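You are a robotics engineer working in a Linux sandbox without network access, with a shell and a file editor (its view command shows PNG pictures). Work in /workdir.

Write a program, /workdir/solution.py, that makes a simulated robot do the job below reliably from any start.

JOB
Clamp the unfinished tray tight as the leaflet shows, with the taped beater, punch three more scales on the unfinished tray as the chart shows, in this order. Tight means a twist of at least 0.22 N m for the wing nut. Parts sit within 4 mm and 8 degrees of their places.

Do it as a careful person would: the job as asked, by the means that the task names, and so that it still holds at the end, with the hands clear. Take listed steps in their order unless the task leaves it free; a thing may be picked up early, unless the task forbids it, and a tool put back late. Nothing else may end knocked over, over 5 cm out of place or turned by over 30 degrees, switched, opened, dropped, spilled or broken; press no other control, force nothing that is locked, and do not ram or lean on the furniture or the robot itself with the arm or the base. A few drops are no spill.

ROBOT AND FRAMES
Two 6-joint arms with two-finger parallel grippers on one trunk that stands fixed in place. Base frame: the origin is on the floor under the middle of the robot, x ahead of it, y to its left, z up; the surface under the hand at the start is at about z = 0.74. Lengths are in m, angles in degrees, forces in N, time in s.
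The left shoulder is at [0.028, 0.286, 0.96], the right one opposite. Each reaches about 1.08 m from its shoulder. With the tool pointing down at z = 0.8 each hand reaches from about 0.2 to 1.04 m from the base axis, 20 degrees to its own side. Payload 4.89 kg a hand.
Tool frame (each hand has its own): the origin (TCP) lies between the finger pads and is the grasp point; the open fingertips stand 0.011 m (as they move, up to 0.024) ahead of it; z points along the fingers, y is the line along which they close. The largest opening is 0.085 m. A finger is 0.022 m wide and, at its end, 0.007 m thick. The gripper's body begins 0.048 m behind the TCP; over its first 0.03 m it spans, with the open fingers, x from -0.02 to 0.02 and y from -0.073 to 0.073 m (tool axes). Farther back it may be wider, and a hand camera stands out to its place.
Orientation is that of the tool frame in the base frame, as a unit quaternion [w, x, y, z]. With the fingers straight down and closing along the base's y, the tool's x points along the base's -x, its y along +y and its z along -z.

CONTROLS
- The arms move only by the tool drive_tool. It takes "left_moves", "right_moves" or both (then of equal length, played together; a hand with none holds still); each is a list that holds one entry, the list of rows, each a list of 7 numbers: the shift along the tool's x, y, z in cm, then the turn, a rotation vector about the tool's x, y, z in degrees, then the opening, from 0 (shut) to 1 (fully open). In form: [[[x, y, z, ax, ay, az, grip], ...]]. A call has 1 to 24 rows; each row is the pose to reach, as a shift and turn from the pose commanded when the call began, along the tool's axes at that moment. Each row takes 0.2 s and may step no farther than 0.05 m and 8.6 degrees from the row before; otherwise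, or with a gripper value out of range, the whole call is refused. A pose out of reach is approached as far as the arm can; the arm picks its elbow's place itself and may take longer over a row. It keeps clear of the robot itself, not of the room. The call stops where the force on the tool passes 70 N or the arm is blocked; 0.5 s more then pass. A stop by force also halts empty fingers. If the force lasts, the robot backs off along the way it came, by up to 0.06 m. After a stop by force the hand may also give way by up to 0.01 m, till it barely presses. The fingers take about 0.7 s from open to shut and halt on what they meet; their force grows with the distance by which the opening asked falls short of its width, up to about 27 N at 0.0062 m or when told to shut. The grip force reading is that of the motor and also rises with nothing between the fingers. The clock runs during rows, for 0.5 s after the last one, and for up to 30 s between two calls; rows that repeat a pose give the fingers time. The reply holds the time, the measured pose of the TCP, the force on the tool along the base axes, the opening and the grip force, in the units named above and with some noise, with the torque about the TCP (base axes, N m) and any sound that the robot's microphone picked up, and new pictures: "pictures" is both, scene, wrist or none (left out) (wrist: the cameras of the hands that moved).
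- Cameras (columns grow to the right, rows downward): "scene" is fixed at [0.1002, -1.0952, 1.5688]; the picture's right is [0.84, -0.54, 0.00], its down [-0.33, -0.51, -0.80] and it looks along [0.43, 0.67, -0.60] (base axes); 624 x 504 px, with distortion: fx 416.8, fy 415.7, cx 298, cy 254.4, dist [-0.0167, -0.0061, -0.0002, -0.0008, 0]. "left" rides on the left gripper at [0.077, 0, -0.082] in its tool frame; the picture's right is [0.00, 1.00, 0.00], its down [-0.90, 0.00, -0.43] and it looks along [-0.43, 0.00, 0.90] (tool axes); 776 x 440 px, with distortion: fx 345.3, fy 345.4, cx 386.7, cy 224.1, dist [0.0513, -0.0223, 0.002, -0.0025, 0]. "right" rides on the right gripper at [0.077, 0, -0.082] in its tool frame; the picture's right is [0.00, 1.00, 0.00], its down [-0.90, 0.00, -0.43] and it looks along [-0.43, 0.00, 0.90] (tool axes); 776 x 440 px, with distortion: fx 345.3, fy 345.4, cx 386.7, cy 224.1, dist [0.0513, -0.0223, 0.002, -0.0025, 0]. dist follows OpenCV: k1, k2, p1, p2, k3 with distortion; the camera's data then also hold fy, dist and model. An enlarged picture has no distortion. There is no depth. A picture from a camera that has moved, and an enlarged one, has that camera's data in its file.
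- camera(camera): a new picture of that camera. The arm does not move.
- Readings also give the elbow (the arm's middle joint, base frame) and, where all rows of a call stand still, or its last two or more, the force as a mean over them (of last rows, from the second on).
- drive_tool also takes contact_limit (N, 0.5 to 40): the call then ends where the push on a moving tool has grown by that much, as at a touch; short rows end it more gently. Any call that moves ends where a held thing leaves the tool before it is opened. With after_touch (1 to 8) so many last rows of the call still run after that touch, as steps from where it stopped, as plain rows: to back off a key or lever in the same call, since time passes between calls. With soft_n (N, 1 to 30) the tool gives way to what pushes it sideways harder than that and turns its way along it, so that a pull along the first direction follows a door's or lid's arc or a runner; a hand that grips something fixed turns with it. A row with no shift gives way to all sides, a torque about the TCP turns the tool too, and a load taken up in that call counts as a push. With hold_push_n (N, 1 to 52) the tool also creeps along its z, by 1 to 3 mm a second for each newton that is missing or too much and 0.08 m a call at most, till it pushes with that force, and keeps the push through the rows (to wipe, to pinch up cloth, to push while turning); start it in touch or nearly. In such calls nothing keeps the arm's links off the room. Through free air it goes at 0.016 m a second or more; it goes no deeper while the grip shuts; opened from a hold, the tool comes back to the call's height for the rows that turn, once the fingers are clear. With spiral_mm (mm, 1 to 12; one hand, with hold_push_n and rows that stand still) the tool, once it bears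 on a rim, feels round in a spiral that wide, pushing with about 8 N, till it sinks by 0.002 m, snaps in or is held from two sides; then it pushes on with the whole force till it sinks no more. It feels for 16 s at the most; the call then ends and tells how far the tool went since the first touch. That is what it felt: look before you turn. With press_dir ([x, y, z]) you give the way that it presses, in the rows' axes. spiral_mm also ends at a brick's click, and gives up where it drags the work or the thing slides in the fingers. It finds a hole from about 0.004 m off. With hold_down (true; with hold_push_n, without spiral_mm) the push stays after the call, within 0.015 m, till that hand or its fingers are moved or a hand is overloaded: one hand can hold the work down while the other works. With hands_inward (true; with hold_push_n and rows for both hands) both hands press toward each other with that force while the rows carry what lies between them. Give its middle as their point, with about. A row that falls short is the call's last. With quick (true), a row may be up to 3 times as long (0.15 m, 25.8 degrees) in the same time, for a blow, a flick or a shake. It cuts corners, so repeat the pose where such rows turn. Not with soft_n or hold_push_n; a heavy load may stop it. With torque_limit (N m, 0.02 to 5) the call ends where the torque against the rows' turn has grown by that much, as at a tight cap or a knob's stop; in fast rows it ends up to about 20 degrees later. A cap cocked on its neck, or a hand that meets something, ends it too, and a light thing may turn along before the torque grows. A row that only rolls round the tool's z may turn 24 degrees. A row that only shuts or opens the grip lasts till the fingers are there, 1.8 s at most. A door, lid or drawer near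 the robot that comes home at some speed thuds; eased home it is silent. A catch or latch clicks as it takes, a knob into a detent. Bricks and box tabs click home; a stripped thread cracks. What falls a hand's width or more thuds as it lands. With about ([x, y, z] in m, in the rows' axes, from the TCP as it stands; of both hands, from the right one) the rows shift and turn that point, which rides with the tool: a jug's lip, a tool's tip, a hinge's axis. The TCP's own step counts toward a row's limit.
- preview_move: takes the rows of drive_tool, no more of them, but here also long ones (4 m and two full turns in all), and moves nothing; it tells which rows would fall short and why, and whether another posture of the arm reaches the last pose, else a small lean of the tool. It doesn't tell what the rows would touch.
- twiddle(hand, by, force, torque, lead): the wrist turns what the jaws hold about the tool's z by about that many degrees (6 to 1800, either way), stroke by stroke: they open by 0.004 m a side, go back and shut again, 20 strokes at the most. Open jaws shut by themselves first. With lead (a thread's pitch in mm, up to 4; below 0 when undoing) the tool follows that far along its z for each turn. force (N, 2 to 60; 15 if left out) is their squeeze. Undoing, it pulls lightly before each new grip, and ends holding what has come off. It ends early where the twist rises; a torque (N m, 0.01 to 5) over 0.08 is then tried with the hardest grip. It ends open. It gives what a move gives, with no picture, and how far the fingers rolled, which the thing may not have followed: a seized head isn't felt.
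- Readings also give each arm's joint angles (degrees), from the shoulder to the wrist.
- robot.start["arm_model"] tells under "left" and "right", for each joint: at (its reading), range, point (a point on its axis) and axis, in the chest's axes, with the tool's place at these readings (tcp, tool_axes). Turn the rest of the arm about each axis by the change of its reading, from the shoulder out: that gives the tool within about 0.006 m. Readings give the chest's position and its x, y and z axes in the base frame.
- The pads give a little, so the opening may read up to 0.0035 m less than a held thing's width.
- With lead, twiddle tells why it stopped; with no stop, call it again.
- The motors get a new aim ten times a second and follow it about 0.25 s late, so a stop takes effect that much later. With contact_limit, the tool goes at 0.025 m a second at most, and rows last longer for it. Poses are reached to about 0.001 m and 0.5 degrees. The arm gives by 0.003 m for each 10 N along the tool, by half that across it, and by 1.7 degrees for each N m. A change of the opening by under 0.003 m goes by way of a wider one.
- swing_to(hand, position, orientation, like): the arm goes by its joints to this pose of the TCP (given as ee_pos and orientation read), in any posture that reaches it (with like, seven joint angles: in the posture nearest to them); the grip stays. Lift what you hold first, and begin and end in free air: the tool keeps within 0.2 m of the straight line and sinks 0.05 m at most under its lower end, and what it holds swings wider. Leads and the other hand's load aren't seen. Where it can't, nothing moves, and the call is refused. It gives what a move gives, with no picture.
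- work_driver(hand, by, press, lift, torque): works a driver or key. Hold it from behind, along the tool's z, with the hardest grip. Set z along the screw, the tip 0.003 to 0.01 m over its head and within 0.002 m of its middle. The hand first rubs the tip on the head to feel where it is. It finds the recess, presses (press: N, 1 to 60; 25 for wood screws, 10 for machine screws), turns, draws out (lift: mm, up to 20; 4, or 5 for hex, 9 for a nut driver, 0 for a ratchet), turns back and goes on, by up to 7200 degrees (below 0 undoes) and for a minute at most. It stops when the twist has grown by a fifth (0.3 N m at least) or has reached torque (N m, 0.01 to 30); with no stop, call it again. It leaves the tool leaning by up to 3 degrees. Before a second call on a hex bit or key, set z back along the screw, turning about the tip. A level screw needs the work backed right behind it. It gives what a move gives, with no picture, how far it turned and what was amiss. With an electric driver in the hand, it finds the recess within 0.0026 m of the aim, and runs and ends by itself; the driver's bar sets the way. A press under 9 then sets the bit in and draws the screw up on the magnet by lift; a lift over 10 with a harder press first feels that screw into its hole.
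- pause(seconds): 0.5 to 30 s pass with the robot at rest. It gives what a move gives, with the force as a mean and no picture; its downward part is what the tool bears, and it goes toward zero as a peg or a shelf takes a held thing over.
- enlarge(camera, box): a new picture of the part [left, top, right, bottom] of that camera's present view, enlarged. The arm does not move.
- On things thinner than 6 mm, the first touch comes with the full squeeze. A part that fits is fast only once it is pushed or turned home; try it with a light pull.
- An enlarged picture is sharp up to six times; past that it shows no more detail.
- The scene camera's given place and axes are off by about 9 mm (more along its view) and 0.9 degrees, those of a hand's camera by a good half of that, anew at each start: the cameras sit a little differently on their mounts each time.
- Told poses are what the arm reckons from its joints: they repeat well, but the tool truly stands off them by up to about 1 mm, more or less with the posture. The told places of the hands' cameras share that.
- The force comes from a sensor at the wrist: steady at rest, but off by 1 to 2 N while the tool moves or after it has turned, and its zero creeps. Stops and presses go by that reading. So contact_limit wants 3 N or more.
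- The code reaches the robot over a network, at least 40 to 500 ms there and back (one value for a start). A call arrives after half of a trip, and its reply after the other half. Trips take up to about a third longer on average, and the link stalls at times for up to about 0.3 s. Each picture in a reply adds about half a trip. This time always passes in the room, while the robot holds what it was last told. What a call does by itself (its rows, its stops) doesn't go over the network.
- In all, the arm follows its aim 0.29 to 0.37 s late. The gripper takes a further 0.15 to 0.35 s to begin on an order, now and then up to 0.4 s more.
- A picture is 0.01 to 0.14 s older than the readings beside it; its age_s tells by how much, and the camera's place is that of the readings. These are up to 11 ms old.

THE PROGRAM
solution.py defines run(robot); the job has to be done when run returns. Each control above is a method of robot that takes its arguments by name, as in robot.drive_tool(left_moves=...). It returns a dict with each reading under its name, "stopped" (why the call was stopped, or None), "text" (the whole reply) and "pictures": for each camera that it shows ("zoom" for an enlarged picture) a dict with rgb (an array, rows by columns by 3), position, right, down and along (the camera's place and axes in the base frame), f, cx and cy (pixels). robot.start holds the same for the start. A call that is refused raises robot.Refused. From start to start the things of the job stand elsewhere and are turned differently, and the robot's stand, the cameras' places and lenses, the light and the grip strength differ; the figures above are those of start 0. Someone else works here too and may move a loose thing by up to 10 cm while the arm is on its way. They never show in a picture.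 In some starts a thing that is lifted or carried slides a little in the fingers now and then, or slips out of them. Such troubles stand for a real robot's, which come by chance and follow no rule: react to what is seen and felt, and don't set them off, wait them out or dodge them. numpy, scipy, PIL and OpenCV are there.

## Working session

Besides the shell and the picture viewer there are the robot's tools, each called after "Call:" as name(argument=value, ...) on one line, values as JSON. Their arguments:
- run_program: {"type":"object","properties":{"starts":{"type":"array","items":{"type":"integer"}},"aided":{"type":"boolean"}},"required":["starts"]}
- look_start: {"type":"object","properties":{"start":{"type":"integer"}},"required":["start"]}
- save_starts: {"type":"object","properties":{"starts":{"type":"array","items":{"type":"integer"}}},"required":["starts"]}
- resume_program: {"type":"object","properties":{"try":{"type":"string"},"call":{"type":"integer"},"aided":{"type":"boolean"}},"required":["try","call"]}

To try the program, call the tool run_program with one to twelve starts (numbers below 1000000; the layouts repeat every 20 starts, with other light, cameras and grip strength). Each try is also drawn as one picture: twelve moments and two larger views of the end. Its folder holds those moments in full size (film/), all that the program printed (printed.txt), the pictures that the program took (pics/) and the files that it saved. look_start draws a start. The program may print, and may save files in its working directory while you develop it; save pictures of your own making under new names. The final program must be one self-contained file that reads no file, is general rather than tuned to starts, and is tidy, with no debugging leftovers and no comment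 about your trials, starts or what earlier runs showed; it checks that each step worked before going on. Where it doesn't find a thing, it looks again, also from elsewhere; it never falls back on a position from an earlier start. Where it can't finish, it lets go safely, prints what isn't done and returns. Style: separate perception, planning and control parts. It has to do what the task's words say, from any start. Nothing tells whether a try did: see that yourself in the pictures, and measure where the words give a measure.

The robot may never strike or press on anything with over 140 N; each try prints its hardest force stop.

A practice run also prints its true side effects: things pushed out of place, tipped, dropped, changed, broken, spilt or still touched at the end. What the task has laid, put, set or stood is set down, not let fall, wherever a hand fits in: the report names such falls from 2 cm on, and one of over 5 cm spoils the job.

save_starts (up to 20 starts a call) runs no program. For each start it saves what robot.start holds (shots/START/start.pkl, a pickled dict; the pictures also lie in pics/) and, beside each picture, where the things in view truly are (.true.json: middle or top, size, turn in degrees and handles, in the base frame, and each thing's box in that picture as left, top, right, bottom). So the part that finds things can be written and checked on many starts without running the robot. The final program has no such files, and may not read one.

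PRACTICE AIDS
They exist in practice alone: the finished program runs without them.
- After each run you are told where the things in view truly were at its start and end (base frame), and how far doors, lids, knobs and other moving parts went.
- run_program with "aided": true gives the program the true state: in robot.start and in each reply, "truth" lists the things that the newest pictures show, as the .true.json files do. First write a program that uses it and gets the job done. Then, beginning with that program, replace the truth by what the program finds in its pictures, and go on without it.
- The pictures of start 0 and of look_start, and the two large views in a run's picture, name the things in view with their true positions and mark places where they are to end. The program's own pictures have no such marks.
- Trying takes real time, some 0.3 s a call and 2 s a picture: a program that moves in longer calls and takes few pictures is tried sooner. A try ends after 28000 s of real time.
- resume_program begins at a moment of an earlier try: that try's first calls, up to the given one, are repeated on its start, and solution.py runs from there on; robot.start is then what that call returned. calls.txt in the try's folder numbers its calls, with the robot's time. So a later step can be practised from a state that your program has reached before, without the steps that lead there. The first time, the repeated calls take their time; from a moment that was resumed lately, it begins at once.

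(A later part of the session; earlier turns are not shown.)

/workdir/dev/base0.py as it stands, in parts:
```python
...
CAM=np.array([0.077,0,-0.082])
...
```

View /workdir/view/a.png

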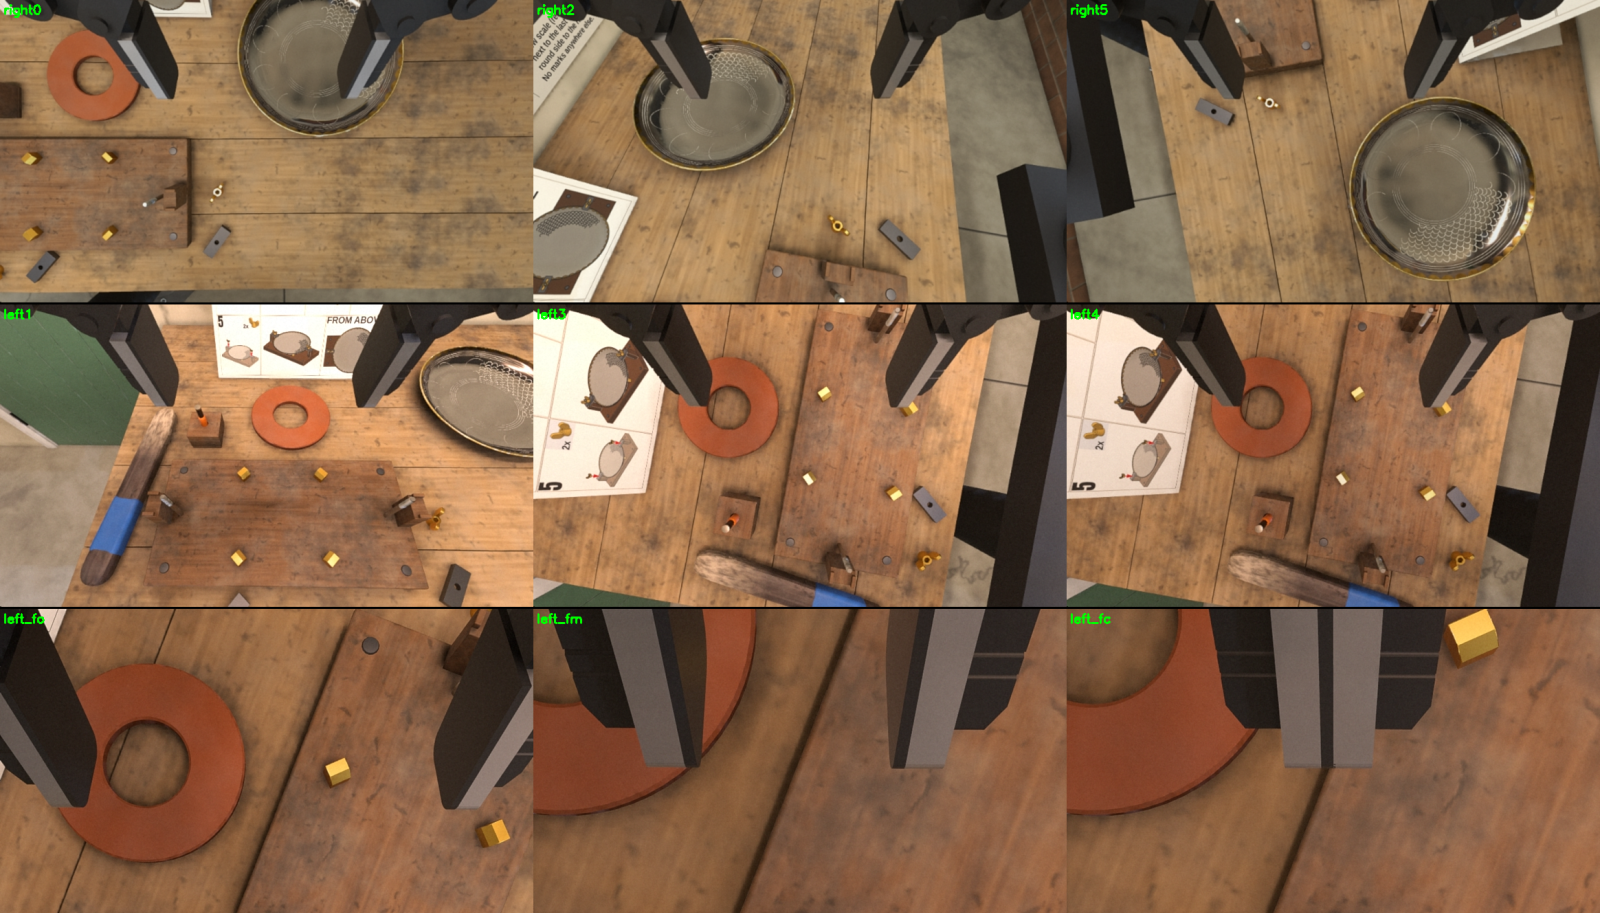

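View /workdir/view/b.png

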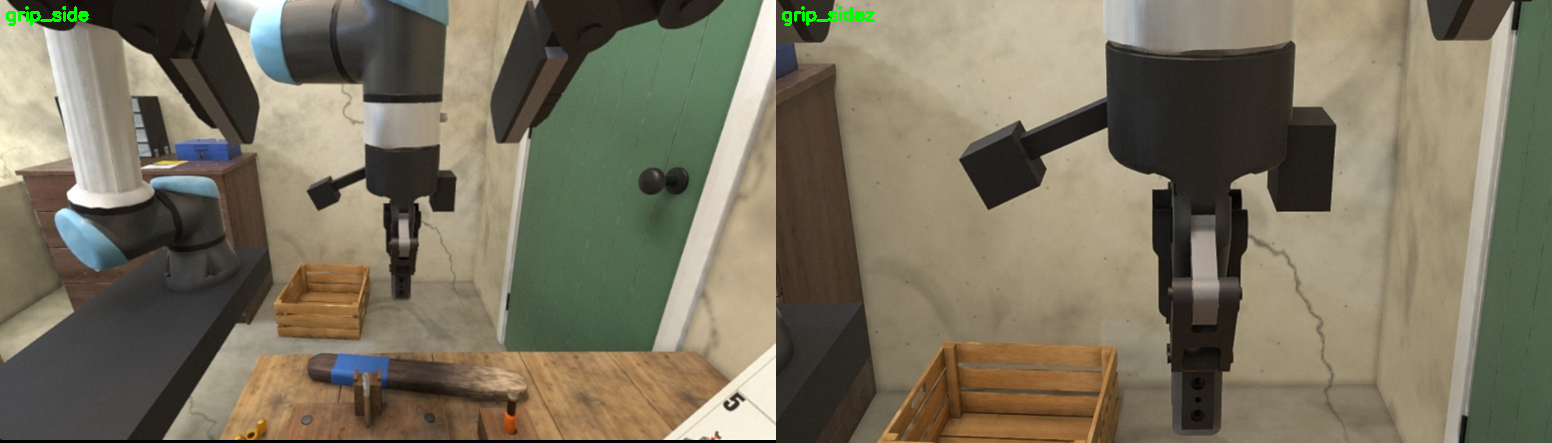

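```bash
cd /workdir; cat > dev/cal0.py <<'E'
import sys; sys.path.insert(0,'/workdir/dev')
from base0 import *
from scipy.optimize import least_squares
import itertools,time
np.set_printoptions(precision=4,suppress=True,linewidth=150)
class V:
    def __init__(s,pic,m=np.zeros(6),useee=False):
        s.rgb=pic['rgb']; s.K=np.array([[pic['f'],0,pic['cx']],[0,pic.get('fy',pic['f']),pic['cy']],[0,0,1.]]); s.dist=np.array(pic.get('dist',np.zeros(5)),float)
        R=np.array([pic['right'],pic['down'],pic['along']]).T; u,_,vt=np.linalg.svd(R); s.R0=u@vt; s.p0=np.array(pic['position'])
        if useee: s.p0=pic['ee'][0]+pic['ee'][1]@CAM
        s.set(m)
    def set(s,m):
        s.R=s.R0@Rot.from_rotvec(m[3:6]).as_matrix(); s.p=s.p0+s.R0@m[:3]
    def proj(s,P):
        P=np.asarray(P,float); c=(P-s.p)@s.R; z=np.maximum(c[...,2],1e-3); x=c[...,0]/z;y=c[...,1]/z
        r2=np.minimum(x*x+y*y,2.5);k1,k2,p1,p2,_=s.dist; g=1+k1*r2+k2*r2*r2
        return np.stack([(x*g+2*p1*x*y+p2*(r2+2*x*x))*s.K[0,0]+s.K[0,2],(y*g+p1*(r2+2*y*y)+2*p2*x*y)*s.K[1,1]+s.K[1,2]],-1)
    def cam(s,uv):
        n=cv2.undistortPoints(np.asarray(uv,float).reshape(-1,1,2),s.K,s.dist).reshape(-1,2); return np.c_[n,np.ones(len(n))]
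    def hit(s,uv,z):
        d=s.cam(uv)@s.R.T; return s.p+d*((z-s.p[2])/d[:,2])[:,None]
    def ortho(s,x0,x1,y0,y1,z,res):
        X,Y=np.meshgrid(np.arange(x1,x0,-res),np.arange(y1,y0,-res),indexing='ij')
        Z=z(X,Y) if callable(z) else X*0+z
        P=np.stack([X,Y,Z],-1)
        uv=s.proj(P).astype(np.float32)
        return cv2.remap(s.rgb,uv[...,0],uv[...,1],cv2.INTER_CUBIC),uv,P
def calib(pics,y0,y1,useee=False,extra=False,verbose=True):
    vs=[V(p,useee=useee) for p in pics]; O=[]
    for v in vs:
        im,uv,P=v.ortho(0.2,1.0,y0,y1,0.74,0.0012)
        ok=(uv[...,0]>4)&(uv[...,0]<771)&(uv[...,1]>4)&(uv[...,1]<435)&~((uv[...,1]>268)&(abs(uv[...,0]-388)>85))
        g=np.log(cv2.cvtColor(im,cv2.COLOR_RGB2GRAY).astype(np.float32)+10); g=cv2.GaussianBlur(g,(0,0),1.0)-cv2.GaussianBlur(g,(0,0),8)
        g=np.clip(128+g*500,0,255).astype(np.uint8)
        ok=cv2.erode(ok.astype(np.uint8),np.ones((31,31)))
        O.append((g,ok,uv,P))
    M=[]
    for i,j in itertools.combinations(range(len(vs)),2):
        ok=O[i][1]&O[j][1]
        a=cv2.goodFeaturesToTrack(O[i][0],250,0.001,14,mask=ok,blockSize=9)
        if a is None: continue
        b,st,err=cv2.calcOpticalFlowPyrLK(O[i][0],O[j][0],a,None,winSize=(25,25),maxLevel=2)
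        a=a[:,0];b=b[:,0]
        ncc=np.array([cv2.matchTemplate(cv2.getRectSubPix(O[i][0],(25,25),tuple(map(float,p))),cv2.getRectSubPix(O[j][0],(25,25),tuple(map(float,q))),cv2.TM_CCOEFF_NORMED)[0,0] for p,q in zip(a,b)])
        k=(st[:,0]>0)&(ncc>0.8)
        if k.sum()<3: continue
        W=lambda p:np.c_[1.0-p[:,1]*0.0012,y1-p[:,0]*0.0012,np.full(len(p),0.74)]
        M.append((i,j,vs[i].cam(vs[i].proj(W(a[k]))),vs[j].cam(vs[j].proj(W(b[k])))))
    def res(x):
        for v in vs: v.set(x)
        o=[]
        for i,j,a,b in M:
            P=[]
            for v,c in((vs[i],a),(vs[j],b)):
                if extra: c=c*[1+x[7],1+x[7],1]+[x[8],x[9],0]
                d=c@v.R.T; P.append(v.p+d*((0.74+x[6]-v.p[2])/d[:,2])[:,None])
            o.append((P[0]-P[1])[:,:2].ravel())
        return np.concatenate(o)*1000
    x=np.zeros(10 if extra else 7)
    for fs in(3,1,0.4):
        x=least_squares(res,x,loss='cauchy',f_scale=fs,x_scale=0.001).x
    r=res(x)
    if verbose: print('n',len(r)//2,'med',np.median(abs(r)).round(3),'in',(abs(r)<1).mean().round(2),'t mm',x[:3]*1000,'rot deg',np.degrees(x[3:6]),'dz',(x[6]*1000).round(2),x[7:])
    return x
if __name__=='__main__':
  for s in(8,2,5,11):
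    d=pickle.load(open(f'/workdir/runs/006_start{s}/cal.pkl','rb'))
    for h,y0,y1 in(('right',-1.1,0.1),('left',-0.8,0.3)):
        pics=[d[f'{h}{i}'] for i in range(7)]
        print(s,h)
        calib(pics,y0,y1); calib(pics,y0,y1,True); calib(pics,y0,y1,False,True)
E
time python3 dev/cal0.py
```

```text
8 right
n 2894 med 0.251 in 0.77 t mm [ -3.7166  -2.2424 -10.3495] rot deg [ 0.3468 -0.4647  0.2785] dz 1.3 []
n 2889 med 0.288 in 0.77 t mm [-3.6559 -2.7194 -9.993 ] rot deg [ 0.2973 -0.473   0.2593] dz 0.64 []
n 2894 med 0.232 in 0.77 t mm [ -4.4132  -2.6309 -11.5475] rot deg [ 0.3542 -0.4928  0.2655] dz 1.24 [-0.0028  0.002   0.0009]
8 left
n 3884 med 0.452 in 0.7 t mm [-1.5788  2.5956 16.4957] rot deg [ 0.5192  0.066  -0.5656] dz 4.75 []
n 3914 med 0.482 in 0.7 t mm [-0.9679  1.9503 13.2581] rot deg [ 0.4406  0.0146 -0.6542] dz 4.89 []
n 3884 med 0.349 in 0.75 t mm [-2.5059  1.6301 -3.5429] rot deg [ 0.6037 -0.0821 -0.0016] dz 28.98 [-0.0107  0.0047  0.004 ]
2 right
n 2535 med 0.718 in 0.56 t mm [-1.0272 -2.3375 -1.3304] rot deg [-0.3105 -0.4666 -0.0139] dz 1.61 []
n 2561 med 0.682 in 0.58 t mm [-0.5631 -2.4238  0.1497] rot deg [-0.3032 -0.4994 -0.0847] dz 0.2 []
n 2535 med 0.669 in 0.57 t mm [-1.4668 -2.6708  0.2584] rot deg [-0.1686 -0.5088 -0.0238] dz 1.72 [0.0032 0.0017 0.0034]
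2 left
n 4028 med 0.355 in 0.74 t mm [ 1.8423  1.1159 -3.6023] rot deg [-0.415  -0.0958 -0.0853] dz 28.47 []
n 3974 med 0.31 in 0.75 t mm [ 1.1584  1.4398 -1.9813] rot deg [-0.3249 -0.023   0.1399] dz 29.19 []
n 4028 med 0.349 in 0.75 t mm [ 1.6651  0.1943 -2.531 ] rot deg [-0.3482 -0.0909 -0.1291] dz 28.26 [0.0054 0.0005 0.0033]
5 right
n 3461 med 0.36 in 0.74 t mm [ 0.4019  1.5612 13.7629] rot deg [-0.2733 -0.2127  0.112 ] dz 1.08 []
n 3443 med 0.308 in 0.74 t mm [ 0.476   1.2608 13.7647] rot deg [-0.2906 -0.226   0.1848] dz 0.13 []
n 3461 med 0.36 in 0.75 t mm [ 0.081   1.6513 14.188 ] rot deg [-0.267  -0.2256  0.1025] dz 1.09 [ 0.0009  0.001  -0.0001]
5 left
n 3883 med 0.352 in 0.76 t mm [3.0737 0.5276 3.5739] rot deg [-0.1317 -0.6357  1.5486] dz 29.61 []
n 3895 med 0.338 in 0.76 t mm [2.7019 0.8315 4.0302] rot deg [-0.0497 -0.618   1.8222] dz 29.73 []
n 3883 med 0.345 in 0.76 t mm [2.4407 0.4156 0.9172] rot deg [-0.1273 -0.6339  1.5513] dz 29.77 [-0.0096  0.0015  0.0001]
11 right
n 3159 med 0.503 in 0.64 t mm [ 2.8329 -0.7934  6.5175] rot deg [ 0.3746  0.2201 -0.0495] dz 1.59 []
n 3187 med 0.476 in 0.63 t mm [ 2.8554 -1.0575  6.4147] rot deg [ 0.3549  0.2324 -0.1441] dz -0.29 []
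n 3159 med 0.476 in 0.64 t mm [ 1.4741 -0.07    8.4625] rot deg [ 0.3174  0.1843 -0.0761] dz 1.57 [ 0.0045  0.0038 -0.0026]
11 left
n 3689 med 0.391 in 0.76 t mm [ 1.9217 -2.4032  2.1517] rot deg [ 0.4897 -0.0416 -0.3069] dz 1.32 []
n 3637 med 0.391 in 0.77 t mm [ 2.0303 -2.2904  3.0281] rot deg [ 0.5314 -0.0774 -0.2484] dz 1.94 []
n 3689 med 0.386 in 0.76 t mm [ 1.1673 -3.627   1.0759] rot deg [ 0.5778 -0.1264 -0.3427] dz 1.73 [-0.0043  0.0033  0.0041]
real	0m47.580s
user	0m54.339s
sys	0m3.275s
```

```bash
cd /workdir; cat > dev/cal1.py <<'E'
from cal0 import *
def matches(pics,y0,y1):
    vs=[V(p) for p in pics]; O=[]
    for v in vs:
        im,uv,P=v.ortho(0.2,1.0,y0,y1,0.74,0.0012)
        ok=(uv[...,0]>4)&(uv[...,0]<771)&(uv[...,1]>4)&(uv[...,1]<435)&~((uv[...,1]>268)&(abs(uv[...,0]-388)>85))
        g=np.log(cv2.cvtColor(im,cv2.COLOR_RGB2GRAY).astype(np.float32)+10); g=cv2.GaussianBlur(g,(0,0),1.0)-cv2.GaussianBlur(g,(0,0),8)
        g=np.clip(128+g*500,0,255).astype(np.uint8)
        ok=cv2.erode(ok.astype(np.uint8),np.ones((31,31)))
        O.append((g,ok,uv,P))
    M=[]
    for i,j in itertools.combinations(range(len(vs)),2):
        ok=O[i][1]&O[j][1]
        a=cv2.goodFeaturesToTrack(O[i][0],250,0.001,14,mask=ok,blockSize=9)
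        if a is None: continue
        b,st,err=cv2.calcOpticalFlowPyrLK(O[i][0],O[j][0],a,None,winSize=(25,25),maxLevel=2)
        a=a[:,0];b=b[:,0]
        ncc=np.array([cv2.matchTemplate(cv2.getRectSubPix(O[i][0],(25,25),tuple(map(float,p))),cv2.getRectSubPix(O[j][0],(25,25),tuple(map(float,q))),cv2.TM_CCOEFF_NORMED)[0,0] for p,q in zip(a,b)])
        k=(st[:,0]>0)&(ncc>0.8)
        if k.sum()<3: continue
        W=lambda p:np.c_[1.0-p[:,1]*0.0012,y1-p[:,0]*0.0012,np.full(len(p),0.74)]
        M.append((i,j,vs[i].cam(vs[i].proj(W(a[k]))),vs[j].cam(vs[j].proj(W(b[k])))))
    return M
if __name__=='__main__':
 for s in(8,2,5,11):
    d=pickle.load(open(f'/workdir/runs/006_start{s}/cal.pkl','rb'))
    pics=[d[f'right{i}'] for i in range(7)]
    M=matches(pics,-1.1,0.1)
    for useee in (False,True):
      vs=[V(p,useee=useee) for p in pics]
      def res(x,raw=False):
        for k,v in enumerate(vs):
            v.set(x); e=x[13+6*k:19+6*k]; v.p=v.p+e[:3]; v.R=Rot.from_rotvec(e[3:]).as_matrix()@v.R
        o=[]
        for i,j,a,b in M:
            P=[]
            for v,c in((vs[i],a),(vs[j],b)):
                r2=(c[:,:2]**2).sum(1)[:,None]
                c=c*(1+(x[7]+x[10]*r2+x[11]*r2*r2)*[1,1,0]+[0,x[12],0])+[x[8],x[9],0]
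                dd=c@v.R.T; P.append(v.p+dd*((0.74+x[6]-v.p[2])/dd[:,2])[:,None])
            o.append((P[0]-P[1])[:,:2].ravel())
        r=np.concatenate(o)*1000
        if raw: return r
        r=np.sign(r)*np.sqrt(np.log1p((r/fs)**2))*fs/0.3
        e=x[13:].reshape(-1,6)
        return np.r_[r,(e[:,:3]/0.0005).ravel()*3,(e[:,3:]/0.001).ravel()*3]
      x=np.zeros(13+42)
      for fs in(3,0.4): x=least_squares(res,x,x_scale=0.001,max_nfev=15).x
      r=res(x,True)
      print(s,useee,'med',np.median(abs(r)).round(3),'t mm',x[:3]*1000,'rot deg',np.degrees(x[3:6]),'dz',(x[6]*1000).round(2),'f,cx,cy,k1,k2,asp',x[7:13])
      e=x[13:].reshape(-1,6); print('   rms pos mm',e[:,:3].std(0)*1000,'rot',np.degrees(e[:,3:].std(0)))
E
cd dev; time python3 cal1.py
```

```text
8 False med 0.177 t mm [-4.5027 -2.6669 -6.5871] rot deg [ 0.3543 -0.4733  0.2156] dz 2.44 f,cx,cy,k1,k2,asp [-0.0012  0.0017  0.0009  0.0001 -0.001  -0.0002]
   rms pos mm [0.1587 0.2591 0.2415] rot [0.0208 0.0149 0.0099]
8 True med 0.178 t mm [-4.5494 -2.6978 -6.1174] rot deg [ 0.3548 -0.4797  0.2134] dz 1.76 f,cx,cy,k1,k2,asp [-0.0012  0.0017  0.0008  0.0001 -0.001  -0.0002]
   rms pos mm [0.2145 0.2465 0.2918] rot [0.0197 0.0121 0.0099]
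2 False med 0.839 t mm [ 0.2731 -5.3327  5.592 ] rot deg [-0.2264 -0.483  -0.2007] dz 8.92 f,cx,cy,k1,k2,asp [ 0.0008 -0.0023  0.007  -0.0149  0.0108 -0.0008]
   rms pos mm [0.9003 0.5018 0.8899] rot [0.0592 0.0285 0.074 ]
2 True med 0.836 t mm [ 0.4548 -5.5294  6.8058] rot deg [-0.2254 -0.4935 -0.185 ] dz 7.41 f,cx,cy,k1,k2,asp [ 0.0002 -0.0023  0.0072 -0.0129  0.0095 -0.0008]
   rms pos mm [0.8812 0.513  0.9026] rot [0.0572 0.0306 0.0718]
5 False med 0.202 t mm [-0.1378  0.9015 18.0476] rot deg [-0.2421 -0.2438 -0.0534] dz 2.24 f,cx,cy,k1,k2,asp [-0.0015  0.0014  0.0016 -0.0004 -0.0006 -0.0006]
   rms pos mm [0.2529 0.3783 0.3928] rot [0.0296 0.0258 0.0105]
5 True med 0.203 t mm [-0.1537  0.6529 18.3405] rot deg [-0.237  -0.2402 -0.0554] dz 1.31 f,cx,cy,k1,k2,asp [-0.0016  0.0014  0.0019 -0.0007 -0.0006 -0.0006]
   rms pos mm [0.1817 0.4591 0.293 ] rot [0.0346 0.0252 0.0104]
11 False med 0.47 t mm [ 1.0291 -3.0084 13.8796] rot deg [ 0.3835  0.2185 -0.2682] dz 3.68 f,cx,cy,k1,k2,asp [-0.0008  0.0037  0.0046 -0.0019 -0.0031 -0.0021]
   rms pos mm [0.3958 0.3409 0.8983] rot [0.0288 0.0325 0.0362]
11 True med 0.453 t mm [ 1.1905 -3.2893 14.0358] rot deg [ 0.3784  0.2097 -0.2366] dz 1.81 f,cx,cy,k1,k2,asp [ 0.0004  0.0034  0.005   0.0002 -0.0038 -0.0022]
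   rms pos mm [0.4326 0.3427 0.9133] rot [0.0248 0.032  0.0331]
real	0m37.426s
user	0m59.540s
sys	0m1.468s
```

```bash
cd /workdir; cat > dev/cal2.py <<'E'
from cal0 import *
def tracks(pics,y0,y1):
    vs=[V(p) for p in pics]; O=[]
    for v in vs:
        im,uv,P=v.ortho(0.2,1.0,y0,y1,0.74,0.0012)
        ok=(uv[...,0]>4)&(uv[...,0]<771)&(uv[...,1]>4)&(uv[...,1]<435)&~((uv[...,1]>268)&(abs(uv[...,0]-388)>85))
        g=np.log(cv2.cvtColor(im,cv2.COLOR_RGB2GRAY).astype(np.float32)+10); g=cv2.GaussianBlur(g,(0,0),1.0)-cv2.GaussianBlur(g,(0,0),6)
        g/=np.sqrt(cv2.GaussianBlur(g*g,(0,0),10))+0.005
        g=np.clip(128+g*35,0,255).astype(np.uint8)
        ok=cv2.erode(ok.astype(np.uint8),np.ones((31,31)))
        O.append((g,ok,uv,P))
    C=[];Wt=[]
    W=lambda p:np.c_[1.0-p[:,1]*0.0012,y1-p[:,0]*0.0012,np.full(len(p),0.74)]
    for i in range(len(vs)):
        a=cv2.goodFeaturesToTrack(O[i][0],150,0.001,20,mask=O[i][1],blockSize=11)
        c=np.zeros((len(a),len(vs),3));w=np.zeros((len(a),len(vs)))
        for j in range(len(vs)):
            b,st,err=cv2.calcOpticalFlowPyrLK(O[i][0],O[j][0],a,None,winSize=(25,25),maxLevel=2)
            ncc=np.array([cv2.matchTemplate(cv2.getRectSubPix(O[i][0],(25,25),tuple(map(float,p))),cv2.getRectSubPix(O[j][0],(25,25),tuple(map(float,q))),cv2.TM_CCOEFF_NORMED)[0,0] for p,q in zip(a[:,0],b[:,0])])
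            ins=cv2.remap(O[j][1],b[...,0],b[...,1],0)[:,0]
            w[:,j]=(st[:,0]>0)&(ncc>0.8)&(ins>0); c[:,j]=vs[j].cam(vs[j].proj(W(b[:,0])))
        k=w.sum(1)>=3; C.append(c[k]);Wt.append(w[k])
    return np.concatenate(C),np.concatenate(Wt)
def solve(pics,C,Wt,useee,intr,perview,ret=False):
      vs=[V(p,useee=useee) for p in pics]; n=len(vs)
      def res(x,raw=False):
        for k,v in enumerate(vs):
            v.set(x); e=x[13+6*k:19+6*k]; v.p=v.p+e[:3]; v.R=Rot.from_rotvec(e[3:]).as_matrix()@v.R
        r2=np.minimum((C[...,:2]**2).sum(-1)[...,None],3)
        c=C*(1+(x[7]+x[10]*r2+x[11]*r2*r2)*[1,1,0]+[0,x[12],0])+[x[8],x[9],0]
        D=np.einsum('vij,nvj->nvi',np.array([v.R for v in vs]),c); D/=np.linalg.norm(D,axis=-1,keepdims=True)
        p=np.array([v.p for v in vs])
        A=(np.eye(3)-D[...,None]*D[...,None,:])*Wt[...,None,None]
        X=np.linalg.solve(A.sum(1)+1e-9*np.eye(3),np.einsum('nvij,vj->ni',A,p)[...,None])[...,0]
        r=np.einsum('nvij,nvj->nvi',A,X[:,None]-p)[Wt>0]*1000
        if raw: return np.linalg.norm(r,axis=1),X
        q=np.linalg.norm(r,axis=1,keepdims=True)+1e-9
        r=r/q*np.sqrt(np.log1p((q/fs)**2))*fs/0.15
        e=x[13:].reshape(-1,6)
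        return np.r_[r.ravel(),(e[:,:3]/0.0005).ravel()*3,(e[:,3:]/0.001).ravel()*3]
      x=np.zeros(13+6*n); act=np.r_[[1]*6,0,[intr]*6,[perview]*6*n]>0
      def f(y):
          x[act]=y; return res(x)
      for fs in(2,0.25): x[act]=least_squares(f,x[act].copy(),x_scale=0.001,max_nfev=15).x
      r,X=res(x,True); z=X[:,2]; t=abs(z-0.74)<0.008
      pl=least_squares(lambda a:(np.c_[X[t,:2]-X[t,:2].mean(0),np.ones(t.sum())]@a-z[t])*1000,[0,0,.74],loss='cauchy').x
      bz=np.median(z[abs(z-0.768)<0.008]) if (abs(z-0.768)<0.008).any() else 0
      e=x[13:].reshape(-1,6)
      print(int(useee),intr,perview,len(C),'med %.3f'%np.median(r),'t',(x[:3]*1000).round(1),'rot',np.degrees(x[3:6]).round(2),'plane',pl,'bz %.4f'%bz,x[7:13] if intr else '',(e[:,:3].std(0)*1000).round(2) if perview else '',np.degrees(e[:,3:].std(0)).round(3) if perview else '')
      return x
if __name__=='__main__':
 for s in(8,2,5,11):
    d=pickle.load(open(f'/workdir/runs/006_start{s}/cal.pkl','rb'))
    pics=[d[f'right{i}'] for i in range(7)]
    C,Wt=tracks(pics,-1.1,0.1); print(s)
    for a in((0,0,0),(1,0,0),(0,0,1),(1,0,1),(1,1,1)): solve(pics,C,Wt,*a)
E
cd dev; time python3 cal2.py
```

```text
8
0 0 0 536 med 0.139 t [ -3.7  -2.5 -10.4] rot [ 0.31 -0.46  0.28] plane [ 0.0014 -0.      0.7413] bz 0.7709   
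1 0 0 536 med 0.160 t [ -3.6  -3.  -10. ] rot [ 0.27 -0.48  0.26] plane [ 0.0023 -0.0005  0.7406] bz 0.7703   
0 0 1 536 med 0.076 t [-3.5 -2.3 -9. ] rot [ 0.34 -0.49  0.32] plane [-0.0001 -0.0005  0.7417] bz 0.7711  [0.05 0.14 0.07] [0.007 0.008 0.014]
1 0 1 536 med 0.076 t [-3.5 -2.4 -8.5] rot [ 0.34 -0.5   0.32] plane [-0.0002 -0.0005  0.741 ] bz 0.7704  [0.15 0.11 0.18] [0.006 0.008 0.015]
1 1 1 536 med 0.076 t [-3.9 -2.6 -8.8] rot [ 0.35 -0.51  0.31] plane [0.0007 0.0001 0.7411] bz 0.7706 [-0.0012  0.0012  0.0005 -0.0004 -0.      0.0001] [0.14 0.09 0.16] [0.007 0.008 0.01 ]
2
0 0 0 543 med 0.192 t [-1.1 -2.3 -1.6] rot [-0.31 -0.45 -0.01] plane [ 0.0005 -0.0013  0.7413] bz 0.7706   
1 0 0 543 med 0.214 t [-0.7 -2.5 -0. ] rot [-0.32 -0.48 -0.09] plane [ 0.0009 -0.0022  0.7399] bz 0.7688   
0 0 1 543 med 0.094 t [-1.  -2.1  0.1] rot [-0.29 -0.47 -0.05] plane [ 0.0004 -0.0017  0.7423] bz 0.7711  [0.11 0.12 0.16] [0.019 0.014 0.013]
1 0 1 543 med 0.094 t [-0.8 -2.2  1.4] rot [-0.29 -0.47 -0.03] plane [ 0.0003 -0.0018  0.7409] bz 0.7698  [0.13 0.12 0.19] [0.02  0.013 0.013]
1 1 1 543 med 0.093 t [-1.1 -2.7  1.6] rot [-0.25 -0.49 -0.04] plane [ 0.0008 -0.0011  0.7404] bz 0.7695 [ 0.0001  0.0008  0.0018 -0.0005  0.0006  0.0001] [0.13 0.11 0.18] [0.012 0.011 0.007]
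5
0 0 0 669 med 0.237 t [ 0.8  1.6 13.8] rot [-0.27 -0.26  0.14] plane [-0.0011  0.      0.741 ] bz 0.7712   
1 0 0 669 med 0.177 t [ 0.6  1.4 13.6] rot [-0.27 -0.24  0.2 ] plane [-0.0012  0.0007  0.74  ] bz 0.7702   
0 0 1 669 med 0.104 t [ 0.7  1.5 15.6] rot [-0.27 -0.25  0.02] plane [-0.0006 -0.0003  0.7414] bz 0.7712  [0.11 0.16 0.24] [0.015 0.018 0.009]
1 0 1 669 med 0.105 t [ 0.7  1.3 15.9] rot [-0.27 -0.25  0.02] plane [-0.0006 -0.0003  0.7405] bz 0.7703  [0.08 0.27 0.15] [0.014 0.016 0.009]
1 1 1 669 med 0.100 t [ 0.3  0.8 15.8] rot [-0.24 -0.26  0.03] plane [0.0002 0.0006 0.7403] bz 0.7702 [-0.0007  0.0011  0.0016 -0.0014  0.001  -0.    ] [0.07 0.25 0.13] [0.012 0.017 0.012]
11
0 0 0 558 med 0.217 t [ 2.8 -1.   6.4] rot [ 0.35  0.23 -0.04] plane [0.0017 0.0001 0.7413] bz 0.7707   
1 0 0 558 med 0.211 t [ 3.  -1.4  6.7] rot [ 0.31  0.21 -0.07] plane [0.0017 0.0008 0.7397] bz 0.7697   
0 0 1 558 med 0.133 t [ 2.8 -1.7  7.7] rot [ 0.25  0.23 -0.05] plane [0.0019 0.0001 0.7422] bz 0.7715  [0.11 0.19 0.21] [0.015 0.007 0.016]
1 0 1 558 med 0.134 t [ 2.8 -1.8  8. ] rot [ 0.25  0.23 -0.05] plane [0.0019 0.0003 0.7406] bz 0.7699  [0.14 0.16 0.21] [0.012 0.007 0.016]
1 1 1 558 med 0.132 t [ 2.3 -2.2  8.3] rot [ 0.27  0.21 -0.04] plane [0.0025 0.0014 0.7404] bz 0.7697 [-0.0004  0.0013  0.0011 -0.001   0.0004  0.0001] [0.15 0.15 0.22] [0.012 0.005 0.014]
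real	0m38.382s
user	0m58.424s
sys	0m1.511s
```

```bash
cd /workdir/dev; cat > geo1.py <<'E'
from cal0 import *
g=pickle.load(open('/workdir/runs/005_start8/geo.pkl','rb'))
m=np.r_[np.array([-3.6,-2.4,-10.2])/1000,np.radians([0.32,-0.47,0.29])]
vs={k:V(p,m) for k,p in g.items()}
def ridge(v,s=1.0):
    a=np.log(cv2.cvtColor(v.rgb,cv2.COLOR_RGB2GRAY).astype(np.float32)+20); return cv2.GaussianBlur(a,(0,0),s)-cv2.GaussianBlur(a,(0,0),s*2.5)
def samp(im,uv): 
    uv=uv.astype(np.float32); sh=uv.shape[:-1]; uv=uv.reshape(-1,sh[-1],2); return cv2.remap(im,uv[...,0],uv[...,1],cv2.INTER_LINEAR).reshape(sh+im.shape[2:])
if __name__=='__main__':
  from scipy.optimize import minimize
  names=['tray_top','tray_45','tray_side','pat0','pat1','pat2']
  Rg={k:ridge(vs[k]) for k in names}
  th=np.radians(np.arange(0,360,0.25))
  def ring(c,r,z,th=th): return np.stack([c[0]+r*np.cos(th),c[1]+r*np.sin(th),z+0*th],-1)
  c=np.array([0.729,-0.612])
  rs=np.arange(0.05,0.165,0.00025); zs=np.arange(0.74,0.79,0.00025)
  S=np.array([[sum(samp(Rg[k],vs[k].proj(ring(c,r,z,th[::8]))).mean() for k in names) for r in rs] for z in zs])
  from scipy.ndimage import maximum_filter
  for i,j in zip(*np.where((S==maximum_filter(S,7))&(S>0.12))):
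    o=minimize(lambda x:-sum(samp(Rg[k],vs[k].proj(ring(x[:2]/1000,x[2]/1000,x[3]/1000))).mean() for k in names),np.r_[c,rs[j],zs[i]]*1000,method='Powell',bounds=[(a-1.5,a+1.5) for a in np.r_[c,rs[j],zs[i]]*1000]); print(o.x,-o.fun)
  t2=np.radians(np.arange(-120,-25,0.2))
  for r in np.arange(0.07,0.13,0.005):
    sc=[]
    for z in zs:
        P=np.array([ring(c,r+d,z,t2) for d in(-.001,0,.001)])
        a=[samp(Rg[k],vs[k].proj(P)) for k in names]; sc.append((sum(a)**2).mean()-sum((b**2).mean() for b in a))
    print(round(r,3),round(zs[np.argmax(sc)],4),end=' | ')
E
python3 geo1.py
```

```text
[ 729.1922 -612.8623   68.0232  739.2964] 0.2624549
[ 729.1986 -612.7831   80.3242  740.9282] 0.21398114
[ 729.3186 -612.561    66.9731  746.2219] 0.17851506
[ 729.2553 -612.1566   65.8643  753.5394] 0.6018805
[ 729.2394 -612.0797   69.9231  753.2332] 0.48355782
[ 729.2494 -612.0928   73.9144  753.3686] 0.44707108
[ 729.2261 -612.0764   77.9361  753.3347] 0.44779295
[ 729.5195 -611.9206   76.6021  761.0982] 0.14566402
[ 729.5352 -611.9783   68.6642  761.1519] 0.13778923
[ 729.1191 -612.794   152.0865  763.152 ] 0.17376973
[ 729.3154 -611.9049  144.0382  763.5779] 0.14338768
[ 729.6587 -611.857    64.181   764.2257] 0.21113525
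[ 729.6881 -611.6905   67.7102  766.9712] 0.20808144
[ 729.3234 -611.8444  149.877   768.0947] 0.14809981
[ 729.3631 -611.9888  146.1646  768.609 ] 0.14584234
[ 729.1921 -612.0137  142.6212  768.9797] 0.35533777
[ 729.7394 -611.8631   75.257   769.3828] 0.23489238
[ 729.7759 -611.5272   66.9381  771.6202] 0.16903248
[ 729.2579 -611.9545  148.9692  771.1784] 0.16650487
[ 729.2782 -612.0608  145.1803  771.9507] 0.324838
[ 729.8865 -611.4908   62.7781  773.0786] 0.22164264
[ 728.6812 -612.3912  163.7646  772.4326] 0.23905143
[ 729.3879 -612.3306  141.3401  772.9453] 0.19269183
[ 729.2582 -612.0212  147.8457  774.8661] 0.41332856
[ 729.355  -612.5724  140.3185  776.002 ] 0.23804876
[ 729.5057 -612.2862  143.8439  776.225 ] 0.24055062
[ 729.3715 -612.3415  145.8855  780.7488] 0.19015399
[ 728.9834 -611.7112  159.5585  783.4013] 0.42096683
[ 729.6222 -611.8635   73.007   785.1079] 0.16090705
[ 729.0076 -612.0114   69.5317  786.0892] 0.1284063
[ 729.8785 -611.9377  143.3969  787.331 ] 0.17654592
0.07 0.7532 | 0.075 0.7537 | 0.08 0.7532 | 0.085 0.7532 | 0.09 0.7532 | 0.095 0.7532 | 0.1 0.7535 | 0.105 0.7535 | 0.11 0.7542 | 0.115 0.7555 | 0.12 0.7562 | 0.125 0.7582 | 
```

```bash
cd /workdir/dev; cat > geo2.py <<'E'
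from geo1 import *
from scipy.optimize import minimize
from scipy.ndimage import maximum_filter
c=np.array([0.72924,-0.61207])
prof=lambda r:np.interp(r,[0,.10,.105,.11,.115,.12,.125,.13,.1426,.148,.158],[.7533,.7533,.7536,.7542,.7552,.7565,.7582,.7605,.769,.775,.783])
names=['tray_top','pat0','pat1','pat2']
Rg={k:ridge(vs[k],1.0 if k=='tray_top' else 2.0) for k in names}
def arc(r,a,rad,half=80,rot=0):
    t=np.radians(a+rot+np.linspace(-half,half,25)); a=np.radians(a)
    x=r*np.cos(a)+rad*np.cos(t); y=r*np.sin(a)+rad*np.sin(t)
    return np.stack([c[0]+x,c[1]+y,prof(np.hypot(x,y))],-1)
def score(P): return sum(samp(Rg[k],vs[k].proj(P)) for k in names).mean(-1)
rs=np.arange(0.062,0.13,0.0004);As=np.arange(-140,0,0.25)
S=np.array([score(np.array([arc(r,a,0.0062) for a in As])) for r in rs])
out=[]
for i,j in zip(*np.where((S==maximum_filter(S,(23,29)))&(S>0.06))):
    o=minimize(lambda x:-score(arc(x[0]/1000,x[1],x[2]/1000)[None])[0],[rs[i]*1000,As[j],6.2],method='Nelder-Mead',options=dict(initial_simplex=np.array([rs[i]*1000,As[j],6.2])+np.r_[np.zeros((1,3)),np.eye(3)*.2])); out.append([*o.x,-o.fun])
out=np.array(out); np.save('scales8.npy',out)
print('rad',np.median(out[:,2]))
for r0 in np.arange(71,127,7.0):
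    k=out[abs(out[:,0]-r0)<3.5]; k=k[np.argsort(k[:,1])]
    print(np.median(k[:,0]).round(2),k[:,0].std().round(2),len(k),(k[:,1]+92).round(1).tolist(),np.median(np.diff(k[:,1])).round(2))
ims=[]
for k,(x0,x1,y0,y1) in (('pat0',(-0.1,0.0,-0.135,-0.035)),('pat2',(0.04,0.14,-0.09,0.01))):
    res=0.00014
    im,_,_=vs[k].ortho(c[0]+x0,c[0]+x1,c[1]+y0,c[1]+y1,lambda X,Y:prof(np.hypot(X-c[0],Y-c[1])),res); im=im.copy()
    for r,a,rad,s in out:
        for p in arc(r/1000,a,rad/1000)[::4]: cv2.circle(im,(int((c[1]+y1-p[1])/res),int((c[0]+x1-p[0])/res)),2,(255,0,0),-1)
    ims.append(im[:714,:714])
cv2.imwrite('/workdir/view/a.png',np.hstack(ims)[...,::-1])
E
python3 geo2.py
```

```text
rad 6.391053954950573
72.36 0.19 4 [-42.3, -38.1, -32.7, 83.6] 5.38
75.33 0.37 11 [-24.7, -14.9, -3.9, 5.4, 15.3, 25.5, 35.7, 45.4, 55.4, 65.2, 75.5] 9.96
83.38 0.43 12 [-24.3, -14.9, -6.0, 3.1, 11.9, 21.0, 29.9, 39.0, 47.8, 56.7, 65.5, 74.8] 8.96
91.1 1.14 16 [-38.0, -32.9, -26.9, -25.1, -16.2, -8.2, 0.5, 8.7, 16.8, 25.6, 33.7, 42.3, 50.4, 59.3, 66.9, 75.6] 8.14
98.74 0.38 16 [-32.2, -24.2, -16.5, -8.9, -1.4, 6.4, 14.0, 21.7, 29.1, 37.0, 44.6, 51.9, 59.7, 67.5, 75.2, 83.1] 7.68
106.68 0.28 16 [-30.9, -23.9, -16.9, -9.4, -2.8, 4.4, 11.3, 18.5, 25.2, 32.7, 39.8, 46.4, 53.3, 60.9, 67.8, 74.8] 6.99
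114.35 0.49 18 [-37.2, -30.0, -23.7, -17.0, -10.6, -4.2, 2.3, 9.0, 15.4, 22.6, 28.8, 35.1, 41.8, 48.3, 54.7, 61.4, 67.9, 74.4] 6.48
122.26 0.38 16 [-35.5, -29.5, -23.7, -17.4, -11.3, -5.2, 1.4, 7.1, 13.3, 19.4, 25.3, 55.8, 61.9, 68.2, 85.6, 88.4] 6.13
```

View /workdir/view/a.png

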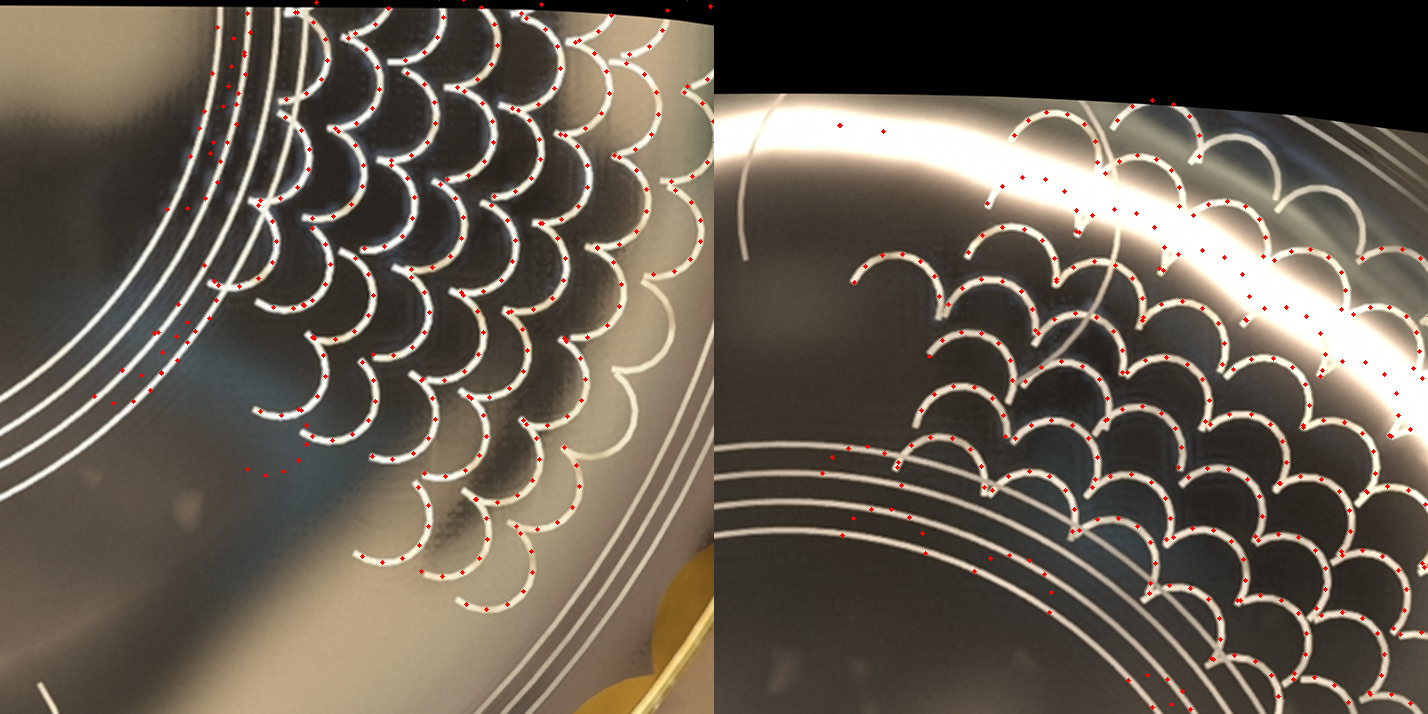

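```bash
cd /workdir/dev; cat > geo3.py <<'E'
from geo1 import *
def tri(*obs):
    A=0;b=0;L=[]
    for k,x,y in obs:
        v=vs[k]; d=v.cam([775-x,442-y])[0]@v.R.T; d/=np.linalg.norm(d); M=np.eye(3)-np.outer(d,d); A=A+M;b=b+M@v.p;L.append((M,v.p))
    X=np.linalg.solve(A,b); return X,[round(np.linalg.norm(M@(X-p))*1000,2).item() for M,p in L]
H=lambda k,x,y,z:vs[k].hit([775-x,442-y],z)[0]
print('studR',tri(('board0',614,268),('board1',604,158),('stud_top',25,356)))
print('studL',tri(('board0',6,270),('board1',20,160)))
for a,b in(((71,133),(106,147)),((580,133),(557,145)),((71,361),(30,345)),((580,360),(605,342))): print('bolt',tri(('board0',*a),('board1',*b)))
for a in((37,101),(615,101),(37,392),(615,390)): print('corner',H('board0',*a,0.77))
for a in((224.5,150),(425,150),(225,348),(424.5,347.5)): print('stop',H('board0',*a,0.785))
print('heel near inner',tri(('stud_top',163,435),('stud_side',85,183),('stud_front',598,155)))
print('heel far inner',tri(('stud_top',163,229),('stud_side',120,40),('stud_front',346,138)))
print('heel near outer',tri(('stud_top',283,436),('stud_side',242,181)))
print('rib near inner top',tri(('stud_top',186,439),('stud_side',114,140)))
print('rib',[H('stud_top',*a,0.831) for a in((186,231),(279,258),(186,411),(279,440))])
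print('stud dia',H('stud_top',5,356,0.86)-H('stud_top',46,356,0.86))
print('nut hub top',tri(('nut_top',339,182),('nut_side',338,175)))
print('nut hole',H('nut_top',299,182,0.756)-H('nut_top',379,182,0.756),H('nut_top',305,182,0.756)-H('nut_top',373,182,0.756),H('nut_top',275,182,0.756)-H('nut_top',403,182,0.756))
v=vs['nut_side']; n=np.array([np.cos(np.radians(57)),np.sin(np.radians(57)),0]); c0=tri(('nut_top',339,182),('nut_side',338,175))[0]
for x,y in((151,120),(160,98),(240,98),(178,215),(258,250),(258,282),(523,120),(498,215)):
    d=v.cam([775-x,442-y])[0]@v.R.T; X=v.p+d*((c0-0.002*n-v.p)@n)/(d@n); print('wing',round(np.hypot(*(X-c0)[:2]),4),round(X[2],4))
print('strap hole',H('board0',670,378,0.752)-H('board0',682.5,378,0.752))
print('pad hole',H('board1',1103-776,44,0.754)-H('board1',1182-776,44,0.754))
for k in('punch_side','punch_top','beater_top','beater_side'): vs[k].set(np.r_[-0.002,0.002,0,np.radians([0.55,-0.05,0])])
v=vs['punch_side']
for x,y in((383,41),(383,66),(383,172),(383,282)):
    d=v.cam([775-x,442-y])[0]@v.R.T; x0=0.6375 if y<50 else 0.633; print('punch',v.p+d*(x0-v.p[0])/d[0])
print('block',[H('punch_side',*a,0.785) for a in((231,349),(532,350),(261,199),(505,200),(349,266),(415,266))])
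print('beater',[H('beater_top',*a,0.765) for a in((73,612),(703,703),(460,670),(622,690))])
E
python3 geo3.py
```

```text
studR (array([ 0.4553, -0.3088,  0.8608]), [0.57, 0.4, 0.5])
studL (array([0.455 , 0.0494, 0.8605]), [0.12, 0.12])
bolt (array([0.5409, 0.0614, 0.7708]), [0.44, 0.44])
bolt (array([ 0.5409, -0.3202,  0.7717]), [0.06, 0.06])
bolt (array([0.3703, 0.0612, 0.7709]), [0.15, 0.15])
bolt (array([ 0.3703, -0.3202,  0.7712]), [0.2, 0.2])
corner [0.5649 0.0867 0.77  ]
corner [ 0.5651 -0.3473  0.77  ]
corner [0.3468 0.087  0.77  ]
corner [ 0.3471 -0.3473  0.77  ]
stop [ 0.5278 -0.0577  0.785 ]
stop [ 0.5277 -0.2029  0.785 ]
stop [ 0.3844 -0.058   0.785 ]
stop [ 0.3844 -0.2025  0.785 ]
heel near inner (array([ 0.4365, -0.324 ,  0.8271]), [0.35, 0.4, 0.33])
heel far inner (array([ 0.4742, -0.3238,  0.8267]), [0.15, 0.14, 0.09])
heel near outer (array([ 0.4361, -0.3456,  0.827 ]), [0.03, 0.03])
rib near inner top (array([ 0.4369, -0.3288,  0.8334]), [0.01, 0.01])
rib [array([ 0.474 , -0.3288,  0.831 ]), array([ 0.469 , -0.3455,  0.831 ]), array([ 0.4415, -0.3285,  0.831 ]), array([ 0.4361, -0.3452,  0.831 ])]
stud dia [0.0001 0.0064 0.    ]
nut hub top (array([ 0.4537, -0.4038,  0.7554]), [0.66, 0.66])
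nut hole [0.   0.01 0.  ] [0.     0.0085 0.    ] [0.    0.016 0.   ]
wing 0.0234 0.7643
wing 0.0221 0.7673
wing 0.0125 0.7673
wing 0.0208 0.7509
wing 0.011 0.7457
wing 0.0112 0.741
wing 0.0221 0.7641
wing 0.0194 0.7507
strap hole [0.     0.0099 0.    ]
pad hole [0.0003 0.0821 0.    ]
punch [0.6375 0.0299 0.8421]
punch [0.633  0.0299 0.8384]
punch [0.633  0.0299 0.8138]
punch [0.633 0.03  0.785]
block [array([0.6077, 0.0619, 0.785 ]), array([ 0.6074, -0.0015,  0.785 ]), array([0.6724, 0.0624, 0.785 ]), array([ 0.672 , -0.0021,  0.785 ]), array([0.6399, 0.0381, 0.785 ]), array([0.6399, 0.0224, 0.785 ])]
beater [array([0.6973, 0.3736, 0.765 ]), array([0.345 , 0.4244, 0.765 ]), array([0.481 , 0.4059, 0.765 ]), array([0.3904, 0.4171, 0.765 ])]
```

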